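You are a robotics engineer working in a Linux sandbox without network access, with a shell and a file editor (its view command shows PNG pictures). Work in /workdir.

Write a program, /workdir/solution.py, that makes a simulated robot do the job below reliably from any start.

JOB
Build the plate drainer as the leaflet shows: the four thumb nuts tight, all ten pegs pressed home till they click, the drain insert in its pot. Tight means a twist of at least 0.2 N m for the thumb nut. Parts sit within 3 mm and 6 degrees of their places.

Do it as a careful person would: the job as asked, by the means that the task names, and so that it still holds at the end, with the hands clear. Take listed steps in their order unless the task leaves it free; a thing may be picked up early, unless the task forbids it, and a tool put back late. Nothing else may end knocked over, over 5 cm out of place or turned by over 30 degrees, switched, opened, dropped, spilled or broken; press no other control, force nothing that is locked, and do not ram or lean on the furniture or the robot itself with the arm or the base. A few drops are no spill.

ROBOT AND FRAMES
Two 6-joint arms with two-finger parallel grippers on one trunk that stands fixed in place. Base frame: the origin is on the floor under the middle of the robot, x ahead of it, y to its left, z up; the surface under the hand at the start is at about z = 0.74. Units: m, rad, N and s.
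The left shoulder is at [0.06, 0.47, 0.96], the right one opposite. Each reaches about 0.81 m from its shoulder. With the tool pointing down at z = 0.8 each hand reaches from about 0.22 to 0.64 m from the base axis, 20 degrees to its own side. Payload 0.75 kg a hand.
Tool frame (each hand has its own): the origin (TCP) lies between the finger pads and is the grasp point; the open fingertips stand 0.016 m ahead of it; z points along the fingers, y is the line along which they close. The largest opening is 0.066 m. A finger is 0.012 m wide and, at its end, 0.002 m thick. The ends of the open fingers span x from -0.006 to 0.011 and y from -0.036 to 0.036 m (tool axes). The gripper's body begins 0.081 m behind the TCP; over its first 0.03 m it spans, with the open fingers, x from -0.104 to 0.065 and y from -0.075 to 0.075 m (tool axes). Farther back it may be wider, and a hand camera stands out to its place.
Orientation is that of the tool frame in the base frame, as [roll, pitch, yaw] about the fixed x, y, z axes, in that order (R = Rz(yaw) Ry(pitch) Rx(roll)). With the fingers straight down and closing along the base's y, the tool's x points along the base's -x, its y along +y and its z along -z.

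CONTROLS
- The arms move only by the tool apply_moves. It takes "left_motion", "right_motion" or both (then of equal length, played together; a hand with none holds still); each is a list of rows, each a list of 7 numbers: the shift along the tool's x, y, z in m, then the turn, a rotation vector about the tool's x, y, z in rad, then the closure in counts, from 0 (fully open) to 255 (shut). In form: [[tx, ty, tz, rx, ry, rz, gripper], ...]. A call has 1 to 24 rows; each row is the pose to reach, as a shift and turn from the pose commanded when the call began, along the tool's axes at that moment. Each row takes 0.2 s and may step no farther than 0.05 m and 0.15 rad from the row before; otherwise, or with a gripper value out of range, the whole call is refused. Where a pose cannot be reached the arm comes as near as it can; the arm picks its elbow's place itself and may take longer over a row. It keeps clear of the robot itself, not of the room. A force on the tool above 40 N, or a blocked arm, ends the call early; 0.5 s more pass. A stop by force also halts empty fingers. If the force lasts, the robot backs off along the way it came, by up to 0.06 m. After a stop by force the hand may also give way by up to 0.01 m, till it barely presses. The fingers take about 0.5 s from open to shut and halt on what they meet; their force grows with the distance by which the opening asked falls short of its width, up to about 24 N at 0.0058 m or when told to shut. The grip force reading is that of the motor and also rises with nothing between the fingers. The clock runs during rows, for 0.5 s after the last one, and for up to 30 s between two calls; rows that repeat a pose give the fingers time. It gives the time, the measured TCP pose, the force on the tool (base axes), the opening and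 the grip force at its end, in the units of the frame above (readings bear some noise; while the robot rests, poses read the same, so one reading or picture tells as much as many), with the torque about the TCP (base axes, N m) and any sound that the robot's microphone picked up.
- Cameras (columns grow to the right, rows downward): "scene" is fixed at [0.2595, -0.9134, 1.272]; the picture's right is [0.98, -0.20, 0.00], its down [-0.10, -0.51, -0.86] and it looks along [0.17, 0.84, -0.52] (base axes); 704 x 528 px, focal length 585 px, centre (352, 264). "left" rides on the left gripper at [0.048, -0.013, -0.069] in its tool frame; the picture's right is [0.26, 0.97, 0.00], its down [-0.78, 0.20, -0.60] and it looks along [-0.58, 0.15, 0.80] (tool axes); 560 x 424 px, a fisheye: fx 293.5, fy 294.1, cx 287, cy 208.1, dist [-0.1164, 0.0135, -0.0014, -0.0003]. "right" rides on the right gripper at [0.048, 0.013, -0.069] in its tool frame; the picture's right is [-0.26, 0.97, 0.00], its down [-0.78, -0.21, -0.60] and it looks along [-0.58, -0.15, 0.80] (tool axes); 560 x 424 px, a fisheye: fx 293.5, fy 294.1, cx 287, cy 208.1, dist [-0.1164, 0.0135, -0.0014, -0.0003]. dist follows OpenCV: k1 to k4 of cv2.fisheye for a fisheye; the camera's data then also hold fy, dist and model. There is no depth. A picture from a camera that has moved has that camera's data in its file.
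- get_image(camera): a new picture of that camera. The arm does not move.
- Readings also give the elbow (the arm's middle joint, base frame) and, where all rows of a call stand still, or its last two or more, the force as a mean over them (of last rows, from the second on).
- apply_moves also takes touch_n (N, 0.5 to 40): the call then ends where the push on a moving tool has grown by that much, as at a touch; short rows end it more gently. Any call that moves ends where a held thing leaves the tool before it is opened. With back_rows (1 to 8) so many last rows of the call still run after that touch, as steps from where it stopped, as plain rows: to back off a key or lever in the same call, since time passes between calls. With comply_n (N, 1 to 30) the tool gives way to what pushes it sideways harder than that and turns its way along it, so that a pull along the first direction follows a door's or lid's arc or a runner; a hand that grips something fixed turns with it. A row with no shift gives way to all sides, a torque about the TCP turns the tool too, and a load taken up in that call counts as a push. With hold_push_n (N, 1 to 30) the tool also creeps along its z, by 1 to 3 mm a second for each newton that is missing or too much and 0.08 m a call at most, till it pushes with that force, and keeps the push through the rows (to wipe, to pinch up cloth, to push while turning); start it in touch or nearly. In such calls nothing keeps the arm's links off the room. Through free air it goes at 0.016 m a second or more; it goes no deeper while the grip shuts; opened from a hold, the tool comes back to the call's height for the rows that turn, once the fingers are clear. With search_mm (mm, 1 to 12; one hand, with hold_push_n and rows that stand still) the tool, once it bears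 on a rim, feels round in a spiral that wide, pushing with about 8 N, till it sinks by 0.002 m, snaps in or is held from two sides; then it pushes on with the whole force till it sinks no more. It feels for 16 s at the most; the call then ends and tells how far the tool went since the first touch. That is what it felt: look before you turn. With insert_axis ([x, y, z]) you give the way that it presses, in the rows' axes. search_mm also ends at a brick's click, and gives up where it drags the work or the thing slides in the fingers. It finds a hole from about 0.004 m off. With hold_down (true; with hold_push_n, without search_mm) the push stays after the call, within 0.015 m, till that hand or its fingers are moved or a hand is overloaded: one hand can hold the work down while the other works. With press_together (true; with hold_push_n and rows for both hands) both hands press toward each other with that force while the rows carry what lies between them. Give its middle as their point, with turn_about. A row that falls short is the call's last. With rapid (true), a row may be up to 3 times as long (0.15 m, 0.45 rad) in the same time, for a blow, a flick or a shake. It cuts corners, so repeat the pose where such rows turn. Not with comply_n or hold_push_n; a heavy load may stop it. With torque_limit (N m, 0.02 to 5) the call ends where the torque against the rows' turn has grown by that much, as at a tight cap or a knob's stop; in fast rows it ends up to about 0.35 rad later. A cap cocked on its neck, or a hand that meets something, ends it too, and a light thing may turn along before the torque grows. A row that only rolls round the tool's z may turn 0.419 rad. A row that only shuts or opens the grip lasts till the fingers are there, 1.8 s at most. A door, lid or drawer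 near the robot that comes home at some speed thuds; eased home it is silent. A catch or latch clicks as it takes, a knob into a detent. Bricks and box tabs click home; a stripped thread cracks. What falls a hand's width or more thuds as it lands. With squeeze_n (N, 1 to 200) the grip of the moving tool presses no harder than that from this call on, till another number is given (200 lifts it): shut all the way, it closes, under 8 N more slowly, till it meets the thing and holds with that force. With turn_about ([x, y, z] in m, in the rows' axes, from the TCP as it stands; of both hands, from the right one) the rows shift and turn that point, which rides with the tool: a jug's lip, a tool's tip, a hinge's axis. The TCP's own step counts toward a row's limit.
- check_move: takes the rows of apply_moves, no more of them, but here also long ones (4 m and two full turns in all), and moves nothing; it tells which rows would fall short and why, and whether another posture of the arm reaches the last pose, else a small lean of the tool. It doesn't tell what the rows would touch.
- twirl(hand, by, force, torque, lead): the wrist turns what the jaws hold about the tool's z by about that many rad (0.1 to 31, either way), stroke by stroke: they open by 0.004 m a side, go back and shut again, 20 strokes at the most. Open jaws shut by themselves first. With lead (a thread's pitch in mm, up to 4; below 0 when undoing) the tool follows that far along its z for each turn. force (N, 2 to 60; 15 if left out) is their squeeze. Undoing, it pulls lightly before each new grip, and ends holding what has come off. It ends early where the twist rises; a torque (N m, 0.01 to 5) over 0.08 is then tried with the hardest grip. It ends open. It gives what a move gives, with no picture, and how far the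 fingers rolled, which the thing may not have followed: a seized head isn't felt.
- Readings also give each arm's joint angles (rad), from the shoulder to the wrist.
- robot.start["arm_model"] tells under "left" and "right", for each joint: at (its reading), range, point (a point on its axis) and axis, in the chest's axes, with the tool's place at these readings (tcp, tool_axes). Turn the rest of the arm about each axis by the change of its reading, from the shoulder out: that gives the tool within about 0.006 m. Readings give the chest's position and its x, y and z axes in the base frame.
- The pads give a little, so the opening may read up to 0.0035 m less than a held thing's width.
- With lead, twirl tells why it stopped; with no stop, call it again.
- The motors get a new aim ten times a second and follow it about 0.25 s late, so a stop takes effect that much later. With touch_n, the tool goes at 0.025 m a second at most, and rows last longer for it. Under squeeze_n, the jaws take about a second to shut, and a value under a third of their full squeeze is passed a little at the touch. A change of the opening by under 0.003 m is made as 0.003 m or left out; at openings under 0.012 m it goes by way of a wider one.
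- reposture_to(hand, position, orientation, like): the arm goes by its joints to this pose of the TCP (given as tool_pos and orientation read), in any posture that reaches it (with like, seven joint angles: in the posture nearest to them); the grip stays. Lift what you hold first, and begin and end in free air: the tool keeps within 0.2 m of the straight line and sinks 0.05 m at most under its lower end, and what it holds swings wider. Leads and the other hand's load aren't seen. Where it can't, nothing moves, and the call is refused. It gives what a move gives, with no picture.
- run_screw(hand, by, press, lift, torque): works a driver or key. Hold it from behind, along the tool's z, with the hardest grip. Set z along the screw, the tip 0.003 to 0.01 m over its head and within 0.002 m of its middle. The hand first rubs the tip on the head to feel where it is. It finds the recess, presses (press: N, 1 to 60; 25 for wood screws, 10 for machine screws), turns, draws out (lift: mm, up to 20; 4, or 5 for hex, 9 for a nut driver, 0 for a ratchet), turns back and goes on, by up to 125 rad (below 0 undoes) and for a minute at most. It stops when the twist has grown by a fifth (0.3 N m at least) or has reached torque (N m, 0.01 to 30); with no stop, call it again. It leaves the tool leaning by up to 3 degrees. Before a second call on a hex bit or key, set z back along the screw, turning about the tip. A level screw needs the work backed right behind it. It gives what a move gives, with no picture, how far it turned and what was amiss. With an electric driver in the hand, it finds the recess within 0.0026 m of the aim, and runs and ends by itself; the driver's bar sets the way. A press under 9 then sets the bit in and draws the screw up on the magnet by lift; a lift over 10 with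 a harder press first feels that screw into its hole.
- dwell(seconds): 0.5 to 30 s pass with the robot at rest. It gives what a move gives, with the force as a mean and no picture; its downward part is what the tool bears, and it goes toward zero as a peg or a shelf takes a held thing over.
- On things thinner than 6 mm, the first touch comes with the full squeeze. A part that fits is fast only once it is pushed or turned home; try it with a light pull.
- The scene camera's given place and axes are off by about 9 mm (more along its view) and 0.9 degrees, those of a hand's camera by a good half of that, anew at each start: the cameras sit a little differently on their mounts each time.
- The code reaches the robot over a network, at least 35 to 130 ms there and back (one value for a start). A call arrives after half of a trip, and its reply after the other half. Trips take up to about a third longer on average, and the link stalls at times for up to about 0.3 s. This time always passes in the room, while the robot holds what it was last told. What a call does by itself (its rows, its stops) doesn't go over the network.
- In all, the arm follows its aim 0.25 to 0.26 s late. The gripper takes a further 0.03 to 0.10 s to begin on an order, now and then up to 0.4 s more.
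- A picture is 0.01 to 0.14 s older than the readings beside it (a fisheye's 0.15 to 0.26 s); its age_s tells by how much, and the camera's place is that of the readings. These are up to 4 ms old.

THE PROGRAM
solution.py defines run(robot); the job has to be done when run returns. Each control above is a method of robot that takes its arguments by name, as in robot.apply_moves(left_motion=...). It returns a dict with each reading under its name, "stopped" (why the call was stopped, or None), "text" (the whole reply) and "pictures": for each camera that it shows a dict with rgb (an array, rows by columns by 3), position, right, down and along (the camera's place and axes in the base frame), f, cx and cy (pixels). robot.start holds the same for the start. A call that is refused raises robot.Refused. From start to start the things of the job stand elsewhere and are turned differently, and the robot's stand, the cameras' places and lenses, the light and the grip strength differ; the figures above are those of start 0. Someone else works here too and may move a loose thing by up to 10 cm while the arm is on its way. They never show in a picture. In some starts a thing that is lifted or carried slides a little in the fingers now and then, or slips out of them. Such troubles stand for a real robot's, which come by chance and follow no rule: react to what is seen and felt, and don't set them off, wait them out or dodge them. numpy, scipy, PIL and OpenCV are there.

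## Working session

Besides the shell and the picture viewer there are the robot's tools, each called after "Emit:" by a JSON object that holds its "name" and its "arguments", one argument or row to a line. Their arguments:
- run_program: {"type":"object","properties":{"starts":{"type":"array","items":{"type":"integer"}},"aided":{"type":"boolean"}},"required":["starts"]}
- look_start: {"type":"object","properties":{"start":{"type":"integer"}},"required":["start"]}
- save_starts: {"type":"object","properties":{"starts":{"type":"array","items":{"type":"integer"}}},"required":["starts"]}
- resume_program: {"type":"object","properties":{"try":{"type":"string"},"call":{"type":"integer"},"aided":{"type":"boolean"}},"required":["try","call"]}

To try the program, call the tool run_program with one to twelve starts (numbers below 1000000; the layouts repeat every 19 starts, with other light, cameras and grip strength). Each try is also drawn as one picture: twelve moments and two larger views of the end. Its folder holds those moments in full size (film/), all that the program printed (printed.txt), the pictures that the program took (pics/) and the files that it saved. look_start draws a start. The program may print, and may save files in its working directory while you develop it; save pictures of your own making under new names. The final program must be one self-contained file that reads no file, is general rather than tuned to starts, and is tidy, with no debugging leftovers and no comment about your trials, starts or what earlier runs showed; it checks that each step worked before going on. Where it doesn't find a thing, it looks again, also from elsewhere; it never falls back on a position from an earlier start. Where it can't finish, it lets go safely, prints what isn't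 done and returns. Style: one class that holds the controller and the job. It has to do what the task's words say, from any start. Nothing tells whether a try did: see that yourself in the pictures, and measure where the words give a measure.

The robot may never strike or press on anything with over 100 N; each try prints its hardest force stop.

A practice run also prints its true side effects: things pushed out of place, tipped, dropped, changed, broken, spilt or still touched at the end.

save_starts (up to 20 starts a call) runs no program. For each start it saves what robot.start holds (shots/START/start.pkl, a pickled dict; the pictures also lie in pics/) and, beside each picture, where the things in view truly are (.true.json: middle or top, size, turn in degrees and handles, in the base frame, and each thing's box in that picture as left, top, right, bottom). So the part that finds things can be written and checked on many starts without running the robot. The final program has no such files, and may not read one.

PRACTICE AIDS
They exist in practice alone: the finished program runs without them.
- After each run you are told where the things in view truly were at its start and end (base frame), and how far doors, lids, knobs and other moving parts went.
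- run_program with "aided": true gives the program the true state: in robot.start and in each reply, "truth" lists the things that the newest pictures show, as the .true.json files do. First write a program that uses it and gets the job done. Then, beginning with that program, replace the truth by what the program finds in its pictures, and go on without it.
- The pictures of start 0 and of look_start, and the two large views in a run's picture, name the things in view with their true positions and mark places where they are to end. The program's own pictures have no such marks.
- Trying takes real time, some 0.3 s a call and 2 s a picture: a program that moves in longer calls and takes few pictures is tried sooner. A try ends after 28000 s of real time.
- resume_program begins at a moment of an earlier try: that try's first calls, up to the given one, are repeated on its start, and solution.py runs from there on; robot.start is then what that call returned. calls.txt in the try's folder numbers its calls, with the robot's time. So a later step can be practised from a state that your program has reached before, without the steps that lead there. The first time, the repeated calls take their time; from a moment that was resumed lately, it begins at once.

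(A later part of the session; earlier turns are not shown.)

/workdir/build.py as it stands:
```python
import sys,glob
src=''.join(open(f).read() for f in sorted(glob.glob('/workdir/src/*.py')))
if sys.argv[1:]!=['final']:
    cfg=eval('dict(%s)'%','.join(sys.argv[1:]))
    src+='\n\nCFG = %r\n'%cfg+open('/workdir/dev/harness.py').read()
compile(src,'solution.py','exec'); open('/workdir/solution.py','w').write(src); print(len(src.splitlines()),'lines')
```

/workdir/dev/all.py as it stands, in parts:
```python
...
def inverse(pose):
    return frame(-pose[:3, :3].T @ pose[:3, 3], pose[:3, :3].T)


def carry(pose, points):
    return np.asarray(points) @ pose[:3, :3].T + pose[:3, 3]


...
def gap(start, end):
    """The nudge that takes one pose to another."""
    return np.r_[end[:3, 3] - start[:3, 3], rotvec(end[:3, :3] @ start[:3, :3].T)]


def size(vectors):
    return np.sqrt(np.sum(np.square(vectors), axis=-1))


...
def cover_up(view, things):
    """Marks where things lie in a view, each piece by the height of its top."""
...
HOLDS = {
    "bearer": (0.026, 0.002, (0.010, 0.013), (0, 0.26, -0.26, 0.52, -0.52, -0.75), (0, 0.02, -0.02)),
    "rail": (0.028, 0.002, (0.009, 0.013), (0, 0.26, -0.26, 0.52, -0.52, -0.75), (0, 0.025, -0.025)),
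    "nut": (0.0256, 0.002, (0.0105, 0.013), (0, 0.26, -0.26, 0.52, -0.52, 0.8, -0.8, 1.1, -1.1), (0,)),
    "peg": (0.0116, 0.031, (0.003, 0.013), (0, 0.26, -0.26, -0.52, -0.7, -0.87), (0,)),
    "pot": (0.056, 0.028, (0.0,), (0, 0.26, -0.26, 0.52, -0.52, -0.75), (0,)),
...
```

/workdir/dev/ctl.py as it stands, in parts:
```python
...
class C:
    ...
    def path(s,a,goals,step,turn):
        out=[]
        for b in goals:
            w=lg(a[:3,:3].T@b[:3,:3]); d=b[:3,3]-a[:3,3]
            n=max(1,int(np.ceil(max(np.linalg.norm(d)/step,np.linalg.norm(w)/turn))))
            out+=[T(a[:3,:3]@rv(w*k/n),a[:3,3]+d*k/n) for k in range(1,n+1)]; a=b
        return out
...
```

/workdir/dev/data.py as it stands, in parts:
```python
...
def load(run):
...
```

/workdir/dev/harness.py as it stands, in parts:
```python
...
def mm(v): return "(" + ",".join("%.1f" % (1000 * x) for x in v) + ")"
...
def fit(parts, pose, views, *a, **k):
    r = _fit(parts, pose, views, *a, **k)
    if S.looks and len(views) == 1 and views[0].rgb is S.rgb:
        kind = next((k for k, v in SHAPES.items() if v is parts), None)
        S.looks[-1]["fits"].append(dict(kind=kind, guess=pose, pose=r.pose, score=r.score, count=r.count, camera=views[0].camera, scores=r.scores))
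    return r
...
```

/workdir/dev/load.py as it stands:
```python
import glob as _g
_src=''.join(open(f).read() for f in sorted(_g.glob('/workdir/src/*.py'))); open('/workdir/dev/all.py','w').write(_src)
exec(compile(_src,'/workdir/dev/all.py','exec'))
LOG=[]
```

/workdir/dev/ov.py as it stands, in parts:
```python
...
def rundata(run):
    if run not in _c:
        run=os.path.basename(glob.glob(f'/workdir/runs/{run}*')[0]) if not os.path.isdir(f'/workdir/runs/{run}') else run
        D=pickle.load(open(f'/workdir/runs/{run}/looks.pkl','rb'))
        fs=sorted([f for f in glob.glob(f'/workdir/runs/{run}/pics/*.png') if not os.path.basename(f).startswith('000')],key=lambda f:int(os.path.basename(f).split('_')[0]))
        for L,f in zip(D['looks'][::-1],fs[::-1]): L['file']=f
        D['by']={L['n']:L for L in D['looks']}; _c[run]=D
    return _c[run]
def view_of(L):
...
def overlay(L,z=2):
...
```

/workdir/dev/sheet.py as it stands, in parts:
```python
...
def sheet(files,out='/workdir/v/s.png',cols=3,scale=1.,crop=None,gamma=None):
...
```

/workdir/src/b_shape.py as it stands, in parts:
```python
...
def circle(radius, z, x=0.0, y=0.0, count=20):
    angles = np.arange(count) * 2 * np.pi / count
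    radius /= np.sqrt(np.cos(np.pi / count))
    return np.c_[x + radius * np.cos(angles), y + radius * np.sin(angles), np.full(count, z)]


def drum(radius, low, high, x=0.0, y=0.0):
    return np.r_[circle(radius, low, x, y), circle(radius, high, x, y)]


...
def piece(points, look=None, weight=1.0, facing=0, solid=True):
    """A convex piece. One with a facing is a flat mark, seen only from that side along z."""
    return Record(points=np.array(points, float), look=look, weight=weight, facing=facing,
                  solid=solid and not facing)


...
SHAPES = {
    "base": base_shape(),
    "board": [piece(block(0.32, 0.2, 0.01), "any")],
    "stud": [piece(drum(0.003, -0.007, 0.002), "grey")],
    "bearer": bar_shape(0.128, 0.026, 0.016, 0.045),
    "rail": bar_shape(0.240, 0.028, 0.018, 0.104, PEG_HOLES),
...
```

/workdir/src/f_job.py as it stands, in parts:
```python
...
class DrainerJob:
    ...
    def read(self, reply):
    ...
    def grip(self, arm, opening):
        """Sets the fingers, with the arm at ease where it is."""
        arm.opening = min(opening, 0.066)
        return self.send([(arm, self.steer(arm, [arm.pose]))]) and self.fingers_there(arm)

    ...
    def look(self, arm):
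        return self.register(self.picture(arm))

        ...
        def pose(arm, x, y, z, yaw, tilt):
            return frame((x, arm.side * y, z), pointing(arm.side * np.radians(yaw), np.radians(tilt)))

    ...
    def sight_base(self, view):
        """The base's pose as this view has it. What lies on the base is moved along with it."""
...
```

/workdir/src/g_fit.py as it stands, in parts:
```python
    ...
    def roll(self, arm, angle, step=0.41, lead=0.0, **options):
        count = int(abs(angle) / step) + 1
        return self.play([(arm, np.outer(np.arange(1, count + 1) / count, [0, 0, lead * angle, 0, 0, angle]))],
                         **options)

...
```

```bash
cd /workdir; dev/lg 024_start19 . 90 170 | grep -v -e File -e '\^\^'
```

```text
> fit_in right far right nut
#153 224.2 R19 (426.2,-83.3,835.5) s0.538 q0.08 F[-9,-10,0] Tz0.04 w24.2
> line_up right far right nut (423.9,-82.0,802.6)l0
#154 225.8 R5 (423.4,-82.2,818.7) s0.535 q0.08 F[1,2,4] Tz-0.01 w24.2
- sight_held right = True [1 fits s0.63 n91 d(-0.9,0.4,-0.8) r(-1.7,-11.3,-0.5)]
- sight_base  = (377.3,-18.8,740.8)l0 [1 fits s0.83 n166 d(-1.1,-2.8,0.8) r(-2.1,-0.6,4.8)]
> enter right far right nut (422.6,-85.4,802.7)l0 [[ 0.     0.   ]
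[-0.001  0.   ]
[ 0.     0.   ]]
#156 227.9 R7 (421.7,-85.9,809.1) s0.531 q0.08 F[-1,1,10] Tz-0.02 w24.2
> screw right far right nut (422.6,-85.4,802.7)l0
#157 229.9 R7 (422.6,-84.7,808.4) s0.531 q2.84 F[-3,-2,6] Tz-0.01 w24.2
#158 231.2 R1 (422.5,-84.8,808.3) s0.531 q2.84 F[-6,-6,-1] Tz0.03 w46.0
#159 234.6 R14 (423.0,-84.7,808.5) s0.531 q-2.83 F[3,4,0] Tz0.05 w46.0
- sight_base  = (377.0,-19.9,740.7)l0 [1 fits s0.66 n210 d(-0.3,-1.1,0.7) r(-2.1,-1.0,16.6)]
#161 235.7 R2 (423.9,-88.2,798.7) s0.530 q-2.84 F[0,0,4] Tz-0.04 w46.0
#162 236.7 R2 (423.7,-87.4,798.9) s0.530 q-2.83 F[5,5,-4] Tz-0.03 w46.0
#163 238.0 R1 (422.6,-86.1,798.8) s0.530 q-2.83 F[-3,-1,0] Tz0.03 w24.6
#164 241.4 R14 (422.1,-86.5,798.3) s0.529 q2.83 F[4,7,1] Tz-0.07 w24.2
#165 242.7 R1 (422.2,-86.8,798.4) s0.530 q2.83 F[-3,-4,-1] Tz-0.02 w46.0
#166 246.1 R14 (423.1,-85.4,799.3) s0.530 q-2.84 F[5,6,0] Tz-0.01 w46.0
- sight_base  = (375.7,-21.4,740.7)l0 [1 fits s0.67 n207 d(-1.3,-1.5,0.7) r(-1.8,-1.0,15.9)]
#168 247.3 R2 (424.3,-88.6,798.7) s0.529 q-2.85 F[8,9,-4] Tz-0.01 w46.0
#169 248.3 R2 (424.4,-87.9,801.1) s0.529 q-2.84 F[8,9,-4] Tz0.01 w46.0
#170 249.6 R1 (423.5,-86.9,801.3) s0.530 q-2.83 F[6,7,1] Tz-0.00 w25.1
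#171 253.0 R14 (422.9,-86.7,800.8) s0.529 q2.83 F[0,1,0] Tz-0.06 w24.2
#172 253.8 R1 (422.9,-86.7,800.7) s0.529 q2.84 F[2,3,-1] Tz0.05 w46.2
#173 257.2 R14 (423.3,-85.8,801.1) s0.530 q-2.85 F[0,-1,-1] Tz0.01 w46.2
- sight_base  = (376.4,-23.1,740.6)l0 [1 fits s0.67 n206 d(0.7,-1.7,0.6) r(-2.3,-0.6,-19.1)]
#175 258.3 R2 (423.1,-89.9,797.6) s0.527 q-2.86 F[9,10,-2] Tz-0.01 w46.2
#176 259.6 R1 (422.7,-89.4,797.7) s0.527 q-2.86 F[-4,-4,0] Tz0.07 w25.3
#177 263.2 R14 (422.2,-88.3,797.6) s0.528 q2.84 F[-2,0,1] Tz-0.01 w24.2
#178 264.5 R1 (422.7,-88.5,798.5) s0.528 q2.84 F[-7,-7,-1] Tz-0.02 w46.2
#179 267.9 R14 (422.3,-88.5,798.7) s0.528 q-2.84 F[-3,-3,1] Tz-0.03 w46.2
- sight_base  = (375.7,-24.7,740.6)l0 [1 fits s0.65 n206 d(-0.7,-1.6,0.6) r(-1.8,-0.5,2.6)]
#181 269.1 R2 (421.6,-90.4,798.8) s0.526 q-2.84 F[10,12,-2] Tz0.02 w46.2
#182 270.4 R1 (421.5,-90.4,798.8) s0.526 q-2.84 F[-2,-3,-1] Tz0.01 w25.8
#183 273.8 R14 (421.5,-90.2,798.5) s0.526 q2.84 F[-1,-2,0] Tz-0.04 w25.5
#184 275.1 R1 (421.9,-90.4,798.7) s0.526 q2.84 F[-1,0,0] Tz0.05 w45.5
#185 278.5 R14 (422.2,-89.3,799.9) s0.527 q-2.84 F[-3,-3,-2] Tz0.04 w45.5
- sight_base  = (376.0,-24.6,740.7)l0 [1 fits s0.67 n205 d(0.3,0.0,0.7) r(-2.5,-0.3,-0.7)]
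#187 279.6 R2 (421.4,-91.7,796.8) s0.525 q-2.85 F[6,7,0] Tz0.01 w45.5
#188 280.6 R2 (422.9,-90.6,799.5) s0.526 q-2.85 F[-6,-5,-1] Tz0.01 w45.5
#189 281.9 R1 (422.7,-90.1,799.6) s0.527 q-2.85 F[1,0,0] Tz0.02 w26.0
#190 285.3 R14 (422.4,-89.8,799.0) s0.526 q2.84 F[-6,-7,1] Tz-0.00 w26.0
#191 286.6 R1 (422.5,-89.8,799.2) s0.527 q2.84 F[-4,-3,-2] Tz-0.02 w46.0
#192 290.0 R14 (422.5,-90.0,799.4) s0.527 q-2.84 F[-4,-5,-1] Tz-0.04 w46.0
- sight_base  = (376.1,-25.6,740.9)l0 [1 fits s0.65 n206 d(0.2,-1.0,0.9) r(-2.5,-0.7,6.4)]
#194 291.1 R2 (423.7,-92.3,798.8) s0.526 q-2.85 F[9,10,-3] Tz-0.06 w46.0
#195 292.4 R1 (422.9,-91.6,798.0) s0.526 q-2.85 F[1,0,0] Tz0.01 w24.8
#196 296.0 R14 (422.5,-91.2,797.5) s0.525 q2.84 F[4,5,1] Tz-0.01 w24.6
#197 297.3 R1 (422.6,-91.3,797.5) s0.525 q2.84 F[1,1,0] Tz0.01 w45.5
#198 300.7 R14 (422.8,-91.2,797.9) s0.525 q-2.84 F[4,4,0] Tz-0.04 w45.5
- sight_base  = (376.6,-26.0,740.6)l0 [1 fits s0.64 n207 d(0.5,-0.4,0.6) r(-2.1,-0.8,-0.9)]
#200 301.8 R2 (424.2,-93.5,798.0) s0.525 q-2.85 F[-4,-4,0] Tz-0.01 w45.5
#201 303.1 R1 (423.5,-92.7,797.9) s0.526 q-2.85 F[-4,-3,-1] Tz0.04 w24.2
REFUSED apply_moves the rows must be a list of 1 to 24 entries
Traceback (most recent call last):
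if CFG.get("script"): exec(open(CFG["script"]).read(),{**globals(),"job": job})
try: r = inner(s,*a,**k)
fast = {"nut": self.screw,"peg": self.press}.get(kind,self.sink)(arm,seat,tool)
try: r = inner(s,*a,**k)
if not self.roll(arm,ROLL_LIMIT - arm.joints[5],0.41 if left > 0.0022 else 0.12,
lead=0.00015,torque_limit=0.22) and arm.twist > 0.15:
return self.play([(arm,np.outer(np.arange(1,count + 1) / count,[0,0,lead * angle,0,0,angle]))],
**options)
reply = self.read(self.robot.apply_moves(**motions,**options))
try: r = getattr(s._r,name)(**kw)
```

```bash
cd /workdir; cat > dev/t1.py <<'E'
exec(open('/workdir/dev/ov.py').read().split("if __name__")[0])
for run in sys.argv[1:]:
  D=rundata(run)
  for L in D['looks']:
    for f in L['fits']:
        if f['kind'] in('nut','stud'):
            own=np.allclose(f['camera'],L['mount'])
            P=f['pose'] if own else inverse(L['pose'])@f['pose']
            print(L['n'],f['kind'],own,'tool',P[:3,3]*1000,'world',(L['pose']@P)[:3,3]*1000,'d',1000*gap(f['guess'],f['pose']),'s%.2f n%d'%(f['score'],f['count']),'x dir',L['pose'][:2,0])
E
./py dev/t1.py 024_start19; ./py dev/ov.py 024_start19 155 160 180 199 -c 4 -s 0.6 -z 4 --crop 200,110,380,290
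```

```text
155 nut True tool [ 0.    0.37 14.75] world [423.14 -81.9  803.94] d [ -0.93   0.37  -0.82  -1.73 -11.27  -0.48] s0.63 n91 x dir [-0.71 -0.71]
155 stud False tool [ 3.35 -1.29 30.77] world [421.95 -85.45 787.92] d [-0.41 -0.35 -0.   -0.    0.    0.  ] s0.95 n3 x dir [-0.71 -0.71]
160 nut False tool [ 0.39  1.78 14.59] world [424.23 -85.96 793.91] d [ 1.1  -0.52  1.04 -0.02  0.2  -0.01] s0.69 n113 x dir [0.85 0.53]
167 nut False tool [0.67 1.77 5.66] world [424.6  -86.56 793.65] d [ 1.72 -0.3   0.54 -0.09  0.24 -0.01] s0.66 n123 x dir [0.85 0.53]
174 nut False tool [-1.01  3.    8.19] world [424.11 -88.86 792.94] d [ 1.8  -0.07  0.09 -0.02  0.2   0.05] s0.69 n120 x dir [0.84 0.54]
180 nut False tool [0.2  2.38 6.68] world [423.7  -90.43 792.04] d [ 1.92 -0.15 -0.11 -0.05  0.14  0.06] s0.69 n121 x dir [0.85 0.53]
186 nut False tool [0.83 1.95 8.61] world [423.95 -90.48 791.25] d [ 1.89 -0.24  0.02 -0.12  0.17  0.01] s0.66 n120 x dir [0.85 0.53]
193 nut False tool [0.99 1.96 8.99] world [424.36 -91.15 790.4 ] d [ 1.74 -0.23 -0.05 -0.24 -0.05 -0.02] s0.66 n120 x dir [0.85 0.53]
199 nut False tool [1.54 1.43 8.46] world [424.87 -91.63 789.42] d [ 1.8  -0.21 -0.18 -0.15 -0.    0.05] s0.64 n120 x dir [0.85 0.53]
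```

View /workdir/v/s.png

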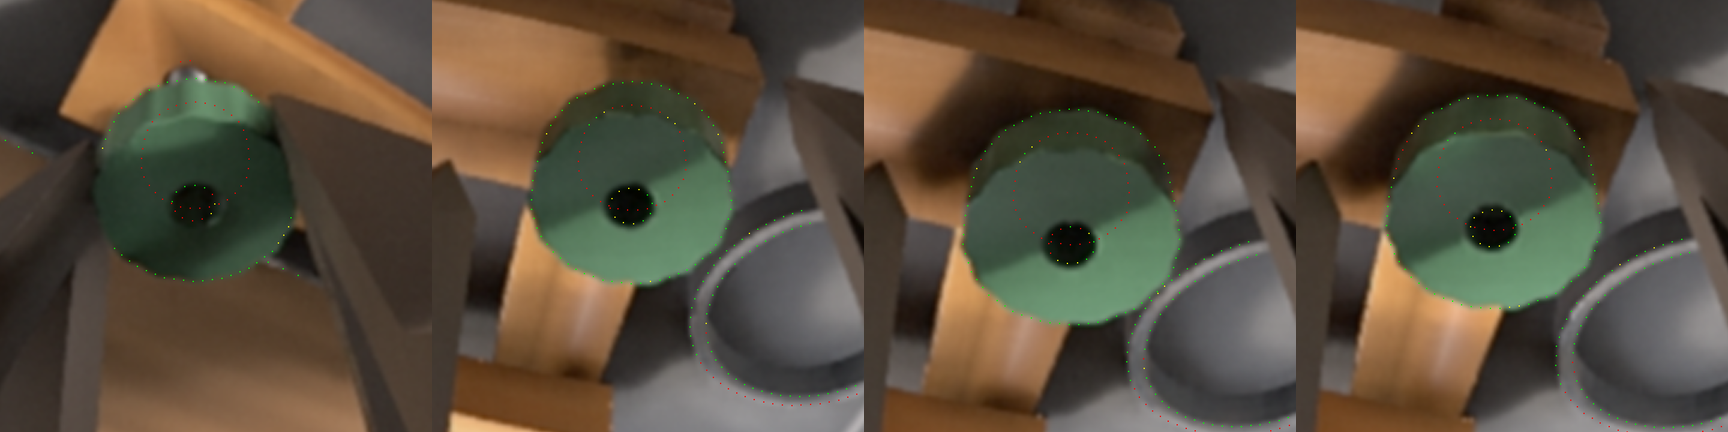

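```bash
cd /workdir; ls dev; for f in dev/dims*.py dev/refit*.py; do [ -f $f ] && echo $f && cat $f; done | head -80; grep -l "base" shots/0/*.true.json shots/0/pics/*.true.json 2>/dev/null | head -1 | xargs -I{} python3 -c "
import json;d=json.load(open('{}'));
for t in (d if isinstance(d,list) else d.get('things',d)): print(t)" | cut -c1-260 | awk '!s[substr($0,1,22)]++'
```

```text
__pycache__
all.py
ba0.pkl
ba0.py
cache
cal.py
ctl.py
data.py
det.py
e1.py
ed.py
ex1.py
fit0.pkl
fit0.py
fr.pkl
harness.py
jl.py
kin.py
lagfit.py
lg
lib0.py
lm.py
load.py
mark_a.pkl
mark_b.pkl
mkcache.py
off.py
old_geo.py
ov.py
plot.py
rl.py
sheet.py
survey_script.py
t1.py
top.py
truth.py
vt.py
{'name': 'drainer base', 'centre': [0.523, -0.039, 0.764], 'size': [0.335, 0.17, 0.049], 'yaw': -96.0, 'tilt': 0, 'foot_top_z': [0.74, 0.789], 'box': [113, 116, 320, 266]}
{'name': 'short bearer', 'centre': [0.327, -0.031, 0.748], 'size': [0.128, 0.026, 0.016], 'yaw': 66.0, 'tilt': 0, 'foot_top_z': [0.74, 0.756], 'box': [181, 44, 279, 125]}
{'name': 'peg rail', 'centre': [0.477, 0.285, 0.759], 'size': [0.24, 0.028, 0.018], 'yaw': -2.0, 'tilt': 0, 'foot_top_z': [0.75, 0.768], 'box': [359, 162, 441, 276]}
{'name': 'cutlery pot', 'centre': [0.312, -0.386, 0.786], 'size': [0.056, 0.056, 0.08], 'yaw': 99.0, 'tilt': 18, 'foot_top_z': [0.738, 0.834], 'box': [11, 18, 80, 109]}
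{'name': 'drain insert', 'centre': [0.354, -0.294, 0.8], 'size': [0.049, 0.049, 0.1], 'yaw': 57.0, 'tilt': 0, 'foot_top_z': [0.75, 0.85], 'box': [36, 64, 94, 118]}
{'name': 'thumb nut', 'centre': [0.447, -0.513, 0.747], 'size': [0.025, 0.025, 0.014], 'yaw': -42.0, 'tilt': 0, 'foot_top_z': [0.74, 0.754], 'box': [14, 117, 25, 134]}
{'name': 'plate peg', 'centre': [0.425, -0.279, 0.792], 'size': [0.012, 0.012, 0.085], 'yaw': -90.0, 'tilt': 0, 'foot_top_z': [0.75, 0.835], 'box': [52, 124, 81, 153]}
```

```bash
cd /workdir; cat > dev/dims.py <<'E'
exec(open('/workdir/dev/ov.py').read().split("if __name__")[0])
V=[]
for run in sorted(glob.glob('/workdir/runs/02[0-4]_*')):
    if not os.path.exists(run+'/looks.pkl'): continue
    D=rundata(os.path.basename(run)); seen=[]
    for L in D['looks']:
        fs=[f for f in L['fits'] if f['kind']=='base' and f['score']>.6 and f['count']>120]
        if fs and 'camera' in L and 'file' in L and not any(size(gap(c,L['camera'])[:3])<.012 and size(gap(c,L['camera'])[3:])<.1 for c in seen):
            seen.append(L['camera']); v=view_of(L); cover_up(v,[t for t in v.things if t.kind in HOLDS]); V.append((v,fs[-1]['pose']))
print(len(V))
P=dict(L=.1675,W=.0848,top=.0152,low=.005,taper=0.,corner=.0122,ro=.0322,ri=.0285,rz=.0168,ru=.1265,u1=-.1415,u2=.0665,v=.045,st=.0475,sr=.003)
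def shape(L,W,top,low,taper,corner,ro,ri,rz,ru,u1,u2,v,st,sr):
    tray=[circle(corner-t,z,x*(L-corner),y*(W-corner),16) for x in(-1,1) for y in(-1,1) for z,t in((low,taper),(top,0))]
    return [piece(np.vstack(tray),'grey',solid=False),piece(circle(ro,rz,ru,count=32),'bright',.3,1),piece(circle(ri,rz,ru,count=32),'hole',.3,1)]+[piece(drum(sr,.036,st,u,w),'bright') for u in(u1,u2) for w in(v,-v)]
def total(P):
    s=shape(**P); r=[fit(s,p,[v],[.003,.003,.001,.004,.004,.02],(5,4)) for v,p in V]
    return np.mean([x.score for x in r]),r
best,r=total(P); print(best, np.mean([x.pose[2,3] for x in r]))
for step in(.001,.0005):
  for k in P:
    for sgn in(1,-1):
        moved=False
        while True:
            Q=dict(P); Q[k]+=sgn*step; t,r=total(Q)
            if t>best+.0005: best,P,moved=t,Q,True
            else: break
        if moved: break
    print(step,k,'%.4f'%P[k],'%.4f'%best,flush=True)
t,r=total(P); print(P,np.mean([x.pose[2,3] for x in r]),np.mean([x.scores for x in r],0))
E
time ./py dev/dims.py
```

```text
53
0.8207001930223322 0.7403817147886416
0.001 L 0.1675 0.8207
0.001 W 0.0848 0.8207
0.001 top 0.0152 0.8207
0.001 low 0.0060 0.8217
0.001 taper 0.0000 0.8217
0.001 corner 0.0122 0.8217
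0.001 ro 0.0322 0.8217
0.001 ri 0.0285 0.8217
0.001 rz 0.0168 0.8217
0.001 ru 0.1265 0.8217
0.001 u1 -0.1415 0.8217
0.001 u2 0.0665 0.8217
0.001 v 0.0450 0.8217
0.001 st 0.0475 0.8217
0.001 sr 0.0030 0.8217
0.0005 L 0.1675 0.8217
0.0005 W 0.0848 0.8217
0.0005 top 0.0152 0.8217
0.0005 low 0.0060 0.8217
0.0005 taper 0.0000 0.8217
0.0005 corner 0.0122 0.8217
0.0005 ro 0.0322 0.8217
0.0005 ri 0.0285 0.8217
0.0005 rz 0.0168 0.8217
0.0005 ru 0.1265 0.8217
0.0005 u1 -0.1420 0.8245
0.0005 u2 0.0660 0.8253
0.0005 v 0.0450 0.8253
0.0005 st 0.0475 0.8253
0.0005 sr 0.0030 0.8253
{'L': 0.1675, 'W': 0.0848, 'top': 0.0152, 'low': 0.006, 'taper': 0.0, 'corner': 0.0122, 'ro': 0.0322, 'ri': 0.0285, 'rz': 0.0168, 'ru': 0.1265, 'u1': -0.142, 'u2': 0.066, 'v': 0.045, 'st': 0.0475, 'sr': 0.003} 0.7404012742268984 [0.88 0.63 0.71 0.52 0.25 0.12 0.41]
real	0m28.657s
user	0m28.105s
sys	0m0.448s
```

```bash
cd /workdir; cat > dev/t1.py <<'E'
exec(open('/workdir/dev/ov.py').read().split("if __name__")[0])
D=rundata('024_start19'); ims=[]
for n in (155,160,180,199):
    L=D['by'][n]; v=view_of(L); cover_up(v,[t for t in v.things if t.kind in HOLDS]); f=[f for f in L['fits'] if f['kind']=='base'][0]
    for doubt in ([.003,.003,.001,.004,.004,.02],[.003,.003,.003,.03,.03,.02]):
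        r=fit(SHAPES['base'],f['pose'],[v],doubt,(10,6,4)); print(n,'%.2f'%r.score,r.scores[:3],1000*gap(f['pose'],r.pose),'stud',1000*carry(r.pose,np.array([.066,.045,.047])))
    for t in v.things:
        if t.kind=='rail':
            cover_up(v,[o for o in v.things if o.kind in HOLDS and o is not t]); r=fit(SHAPES['rail'],t.pose,[v],[.002,.002,.001,.01,.01,.02],(10,6,4)); print('    rail %.2f'%r.score,r.count,1000*gap(t.pose,r.pose),1000*carry(r.pose,np.array([[.104,0,.016],[-.104,0,.016]])).ravel())
    if n==160: ims.append(overlay(L,3))
sheet(ims,'/workdir/v/s.png',1,1)
E
./py dev/t1.py
```

```text
155 0.87 [0.89 0.96 0.91] [-0.15  0.04  0.06 -0.66 -0.2   0.68] stud [422.24 -84.49 788.04]
155 0.87 [0.89 0.95 0.92] [-0.18  0.05 -0.06 -1.75 -0.5   0.86] stud [422.21 -84.42 788.  ]
    rail 0.71 169 [-1.25 -1.42 -0.14  5.26  1.    1.7 ] [332.16 -83.84 786.31 332.51 124.16 787.41]
    rail 0.57 63 [-1.01  0.03  0.02 -1.21  0.31  6.53] [422.89 -82.59 787.14 422.24 125.41 786.89]
160 0.67 [0.7  0.4  0.89] [ 0.01  0.03  0.1  -0.76 -1.43  0.4 ] stud [423.09 -84.85 788.15]
160 0.68 [0.7  0.4  0.89] [-0.01  0.03 -0.26 -3.7  -5.37  1.01] stud [422.93 -84.69 788.16]
    rail 0.71 148 [-1.08 -0.7   0.32  0.3   2.27 11.29] [332.52 -86.01 787.28 329.89 121.98 787.35]
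    rail 0.75 197 [-0.29 -1.57  0.7   2.62 -1.9  16.26] [423.76 -86.79 787.43 420.09 121.18 787.97]
180 0.66 [0.67 0.37 0.88] [ 0.   -0.    0.05 -0.64 -0.59  0.16] stud [421.76 -89.74 787.82]
180 0.66 [0.68 0.38 0.88] [-0.   -0.02 -0.1  -1.94 -2.45  0.5 ] stud [421.68 -89.68 787.85]
    rail 0.68 133 [-0.63 -0.47  0.44 -0.54  2.18  0.95] [331.85 -90.69 787.49 328.58 117.29 787.38]
    rail 0.72 186 [-0.01 -1.94  0.68 -6.51 -0.51  6.24] [422.97 -90.73 788.36 418.6  117.22 787.  ]
199 0.65 [0.65 0.38 0.87] [ 0.01  0.08  0.07 -0.72 -0.73  0.17] stud [423.04 -90.8  787.92]
199 0.65 [0.66 0.36 0.88] [ 0.    0.04 -0.22 -2.68 -2.61  0.42] stud [422.97 -90.74 787.84]
    rail 0.68 133 [ 0.37  0.92  0.53  1.92  2.07 -0.09] [333.07 -92.22 787.33 328.29 115.72 787.74]
    rail 0.72 187 [ 1.08 -1.59  0.67  2.34 -0.86 -3.15] [423.39 -92.67 787.42 419.24 115.29 787.91]
```

View /workdir/v/s.png

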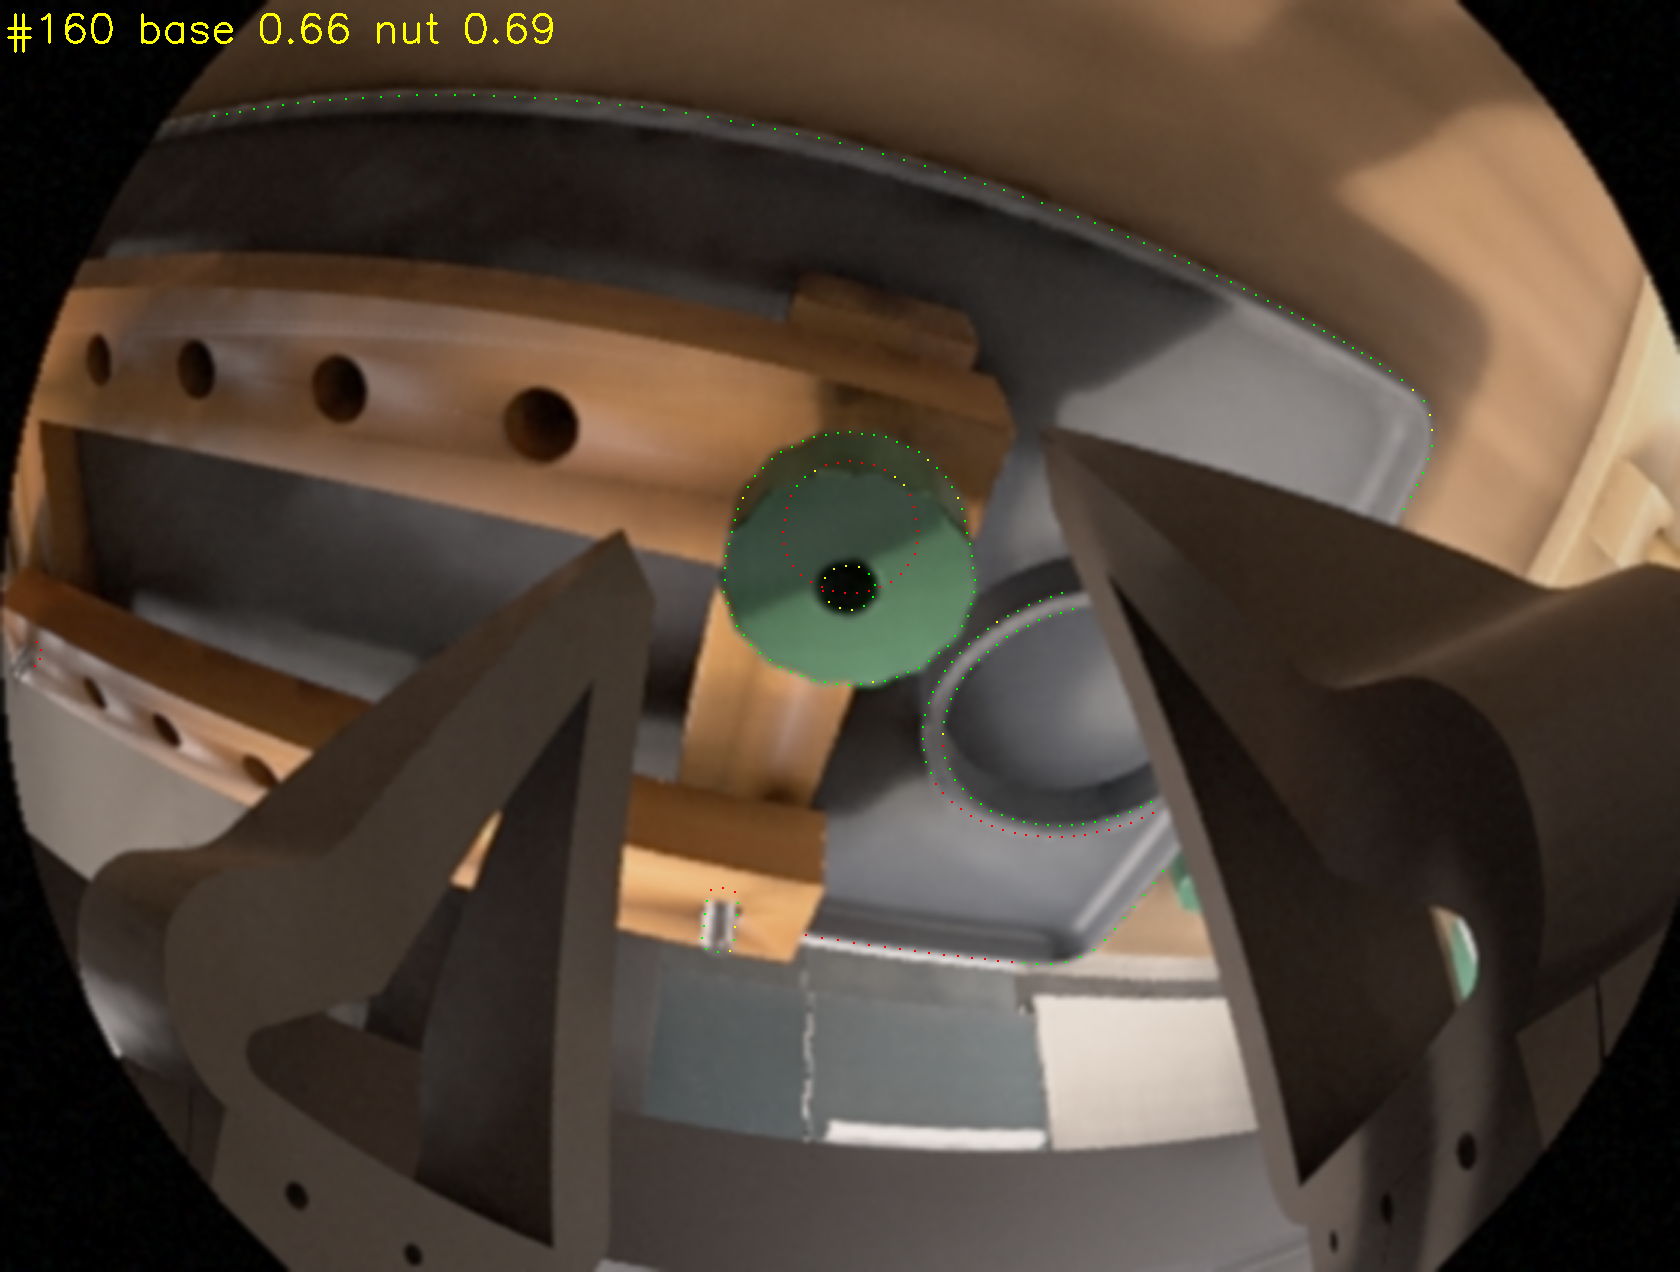

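```bash
cd /workdir; cat > ex/x.py <<'E'
arm=next(a for a in job.arms if a.held); arm.held=None; job.read(job.robot.start); arm.opening=0
def st(): return '%.3f:%.2f'%(arm.joints[5],arm.twist)
o=[]
for k in range(70):
    job.roll(arm,.25 if arm.twist<.1 else .03,.125,lead=.00015); o.append(st())
    if arm.twist>.7 or job.heard: break
    if arm.joints[5]>2.7:
        job.grip(arm,.046); job.roll(arm,-5.6); job.grip(arm,0); o.append('regrip')
print(' '.join(o),job.heard,arm.width,mm(arm.pose[:3,3]))
job.grip(arm,.046); v=job.look(arm); print(job.sight_base(v))
E
python3 build.py "resume='/workdir/runs/021_start19/ck/152.pkl'" "script='/workdir/ex/x.py'"
```

```text
1770 lines
```

Emit:
{"name": "resume_program", "arguments": {
  "try": "024_start19",
  "call": 201
}}

```text
start 19: the program ran to its end; ended at 377 s after 75 calls; force stops 0; side effects: none; picture: runs/025_start19/film.png
truly, at the start (base frame, m): drainer base middle [0.523, -0.039, 0.764], turned -96.0 degrees; short bearer middle [0.327, -0.031, 0.748], turned 66.0 degrees; peg rail middle [0.477, 0.285, 0.759], turned -2.0 degrees; short bearer middle [0.554, 0.216, 0.758], turned -2.0 degrees; peg rail middle [0.52, 0.363, 0.759], turned 11.0 degrees; cutlery pot middle [0.312, -0.386, 0.786], turned 99.0 degrees; drain insert middle [0.354, -0.294, 0.8], turned 57.0 degrees; thumb nut middle [0.447, -0.513, 0.747], turned -42.0 degrees; thumb nut middle [0.337, -0.21, 0.747], turned -84.0 degrees; thumb nut middle [0.608, -0.245, 0.751], turned -2.0 degrees; thumb nut middle [0.396, -0.486, 0.747], turned 95.0 degrees; plate peg middle [0.425, -0.279, 0.792], turned -90.0 degrees; plate peg middle [0.425, -0.317, 0.792], turned -90.0 degrees; plate peg middle [0.425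, -0.355, 0.792], turned -90.0 degrees; plate peg middle [0.425, -0.393, 0.792], turned -90.0 degrees; plate peg middle [0.425, -0.431, 0.792], turned -90.0 degrees
truly, at the end (base frame, m): drainer base middle [0.411, -0.019, 0.764], turned -82.0 degrees; short bearer middle [0.42, -0.085, 0.754], turned 8.0 degrees; peg rail middle [0.361, 0.013, 0.771], turned -82.0 degrees; short bearer middle [0.391, 0.122, 0.754], turned 8.0 degrees; peg rail middle [0.45, 0.024, 0.771], turned -82.0 degrees; cutlery pot middle [0.312, -0.386, 0.786], turned 99.0 degrees; drain insert middle [0.354, -0.294, 0.8], turned 57.0 degrees; thumb nut middle [0.447, -0.513, 0.747], turned -42.0 degrees; thumb nut middle [0.337, -0.211, 0.747], turned -88.0 degrees; thumb nut middle [0.608, -0.245, 0.751], turned -2.0 degrees; thumb nut middle [0.464, -0.079, 0.787], turned 112.0 degrees; plate peg middle [0.425, -0.279, 0.792], turned -90.0 degrees; plate peg middle [0.425, -0.317, 0.792], turned -90.0 degrees; plate peg middle [0.425, -0.355, 0.792], turned -90.0 degrees; plate peg middle [0.425, -0.393, 0.792], turned -90.0 degrees; plate peg middle [0.425, -0.431, 0.792], turned -90.0 degrees
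-2.613:0.09 -2.361:0.10 -2.329:0.05 -2.084:0.04 -1.823:0.05 -1.583:0.18 -1.549:0.09 -1.309:0.27 -1.278:0.15 -1.254:0.30 -1.223:0.30 -1.193:0.36 -1.164:0.39 -1.132:0.37 -1.100:0.31 -1.084:0.42 -1.056:0.39 -1.025:0.38 -0.987:0.35 -0.964:0.44 -0.935:0.46 -0.904:0.43 -0.872:0.41 -0.838:0.35 -0.814:0.45 -0.783:0.40 -0.749:0.37 -0.727:0.44 -0.687:0.37 -0.648:0.18 -0.619:0.23 -0.588:0.16 -0.544:0.10 -0.521:0.11 -0.491:0.11 -0.463:0.18 -0.434:0.19 -0.409:0.21 -0.377:0.26 -0.353:0.26 -0.331:0.33 -0.297:0.36 -0.257:0.22 -0.230:0.30 -0.206:0.31 -0.169:0.20 -0.129:-0.07 0.115:-0.03 0.358:0.06 0.616:0.02 0.862:0.05 1.114:0.04 1.362:-0.01 1.615:0.02 1.861:0.05 2.111:0.04 2.361:0.05 2.609:0.12 2.642:0.13 2.665:0.12 2.698:0.10 2.727:0.08 regrip -2.617:0.00 -2.364:0.04 -2.118:0.05 -1.871:0.06 -1.614:0.03 -1.365:0.03 -1.117:0.01 -0.861:-0.03  0.0 (418.7,-88.9,803.0)
None
calls 227 sim 377 wall 378
```

```bash
cd /workdir; dev/lg 025_start19 . 52 170 | cut -d' ' -f1,4- | awk 'NR%2==0' ; ./py -c "
import pickle
D=pickle.load(open('runs/023_start19/looks.pkl','rb'))
print([t for t in D['looks'][-2]['truth'] if 'nut' in t['name']])
print(D['calls'][-2][3]['text'])
"
```

```text
#154 (423.7,-93.1,797.9) s0.526 q-2.36 F[-4,-4,0] Tz-0.09 w24.2
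#156 (423.6,-93.3,797.9) s0.526 q-2.08 F[-3,-3,0] Tz-0.04 w24.2
#158 (423.4,-93.7,797.8) s0.526 q-1.58 F[-6,-7,1] Tz-0.17 w24.2
#160 (423.3,-93.8,797.8) s0.526 q-1.31 F[-4,-4,1] Tz-0.26 w24.2
#162 (423.3,-93.9,797.8) s0.525 q-1.25 F[-5,-6,0] Tz-0.29 w24.2
#164 (423.3,-93.9,797.8) s0.525 q-1.19 F[-5,-7,0] Tz-0.35 w24.2
#166 (423.3,-94.0,797.8) s0.525 q-1.13 F[-6,-5,0] Tz-0.36 w24.2
#168 (423.4,-94.1,797.9) s0.525 q-1.08 F[-8,-8,0] Tz-0.41 w24.2
#170 (423.3,-94.1,797.9) s0.526 q-1.03 F[-7,-9,0] Tz-0.37 w24.2
#172 (423.3,-94.2,797.8) s0.525 q-0.96 F[-6,-6,0] Tz-0.43 w24.4
#174 (423.4,-94.4,797.8) s0.525 q-0.90 F[5,4,3] Tz-0.45 w24.6
#176 (423.6,-94.9,797.9) s0.525 q-0.84 F[-2,-6,1] Tz-0.34 w24.8
#178 (423.8,-95.2,797.8) s0.525 q-0.78 F[0,-2,2] Tz-0.41 w24.8
#180 (423.7,-95.4,797.6) s0.525 q-0.73 F[0,-2,3] Tz-0.44 w25.1
#182 (424.0,-95.7,797.7) s0.525 q-0.65 F[-7,-8,1] Tz-0.18 w24.8
#184 (424.6,-96.0,797.5) s0.525 q-0.59 F[-3,-5,2] Tz-0.18 w24.6
#186 (424.9,-96.3,797.6) s0.525 q-0.52 F[-3,-4,1] Tz-0.12 w23.9
#188 (424.9,-96.2,797.7) s0.525 q-0.46 F[-3,-6,1] Tz-0.17 w23.5
#190 (425.0,-96.2,797.7) s0.525 q-0.41 F[-3,-4,3] Tz-0.20 w23.2
#192 (424.8,-96.3,797.7) s0.525 q-0.35 F[1,-1,4] Tz-0.27 w23.0
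#194 (424.7,-96.3,797.8) s0.525 q-0.30 F[-3,-5,0] Tz-0.36 w23.0
#196 (424.6,-96.2,797.8) s0.526 q-0.23 F[-9,-11,0] Tz-0.29 w22.8
#198 (424.7,-96.0,797.8) s0.525 q-0.17 F[3,2,3] Tz-0.22 w22.5
#200 (422.5,-94.0,797.9) s0.525 q0.11 F[0,1,1] Tz0.03 w0.0 STOP stopped in row 3 (right hand): the held thing left the tool; the commanded pose is now the measur
#202 (421.7,-93.9,797.8) s0.525 q0.62 F[-6,-5,0] Tz-0.01 w0.0
#204 (419.4,-90.8,797.9) s0.526 q1.11 F[-1,2,2] Tz-0.04 w0.0
[{'name': 'thumb nut', 'centre': [0.447, -0.513, 0.747], 'size': [0.025, 0.025, 0.014], 'yaw': -42.0, 'tilt': 0, 'foot_top_z': [0.74, 0.754]}, {'name': 'thumb nut', 'centre': [0.336, -0.212, 0.747], 'size': [0.025, 0.025, 0.014], 'yaw': -84.0, 'tilt': 0, 'foot_top_z': [0.74, 0.754]}, {'name': 'thumb nut', 'centre': [0.608, -0.245, 0.751], 'size': [0.025, 0.025, 0.014], 'yaw': -2.0, 'tilt': 43, 'foot_top_z': [0.737, 0.764]}, {'name': 'thumb nut', 'centre': [0.421, -0.102, 0.788], 'size': [0.025, 0.025, 0.014], 'yaw': 99.0, 'tilt': 0, 'foot_top_z': [0.781, 0.795]}]
time_s: 346.0
left_tool_pos: [0.2902, 0.4192, 1.0251]
left_orientation: [-3.123, 0.021, 3.123]
left_wrist_force: [0.9, 0.0, -0.4]
left_ft_torque: [-0.03, -0.02, -0.01]
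left_grip_width: 0.0405
left_grasp_force: 0.0
left_joint angles: [0.204, -0.417, 0.0, 2.101, 0.016, 1.435, 0.183]
left_elbow: [-0.006, 0.484, 1.2582]
right_tool_pos: [0.4209, -0.0976, 0.8024]
right_orientation: [3.08, -0.005, 1.438]
right_wrist_force: [6.5, 6.7, -1.4]
right_ft_torque: [-0.18, 0.19, -0.05]
right_grip_width: 0.0359
right_grasp_force: 0.0
right_joint angles: [0.819, 0.737, 0.0, 1.321, -0.054, 1.045, 2.546]
right_elbow: [0.228, -0.2909, 1.142]
right joints allow a turn about the tool's z of: [0.524, -5.585]
chest position: [0.0001, -0.0001, 0.9599]
chest axes: [[1.0, 0.0, 0.0], [0.0, 1.0, 0.0], [0.0, 0.0, 1.0]]
```

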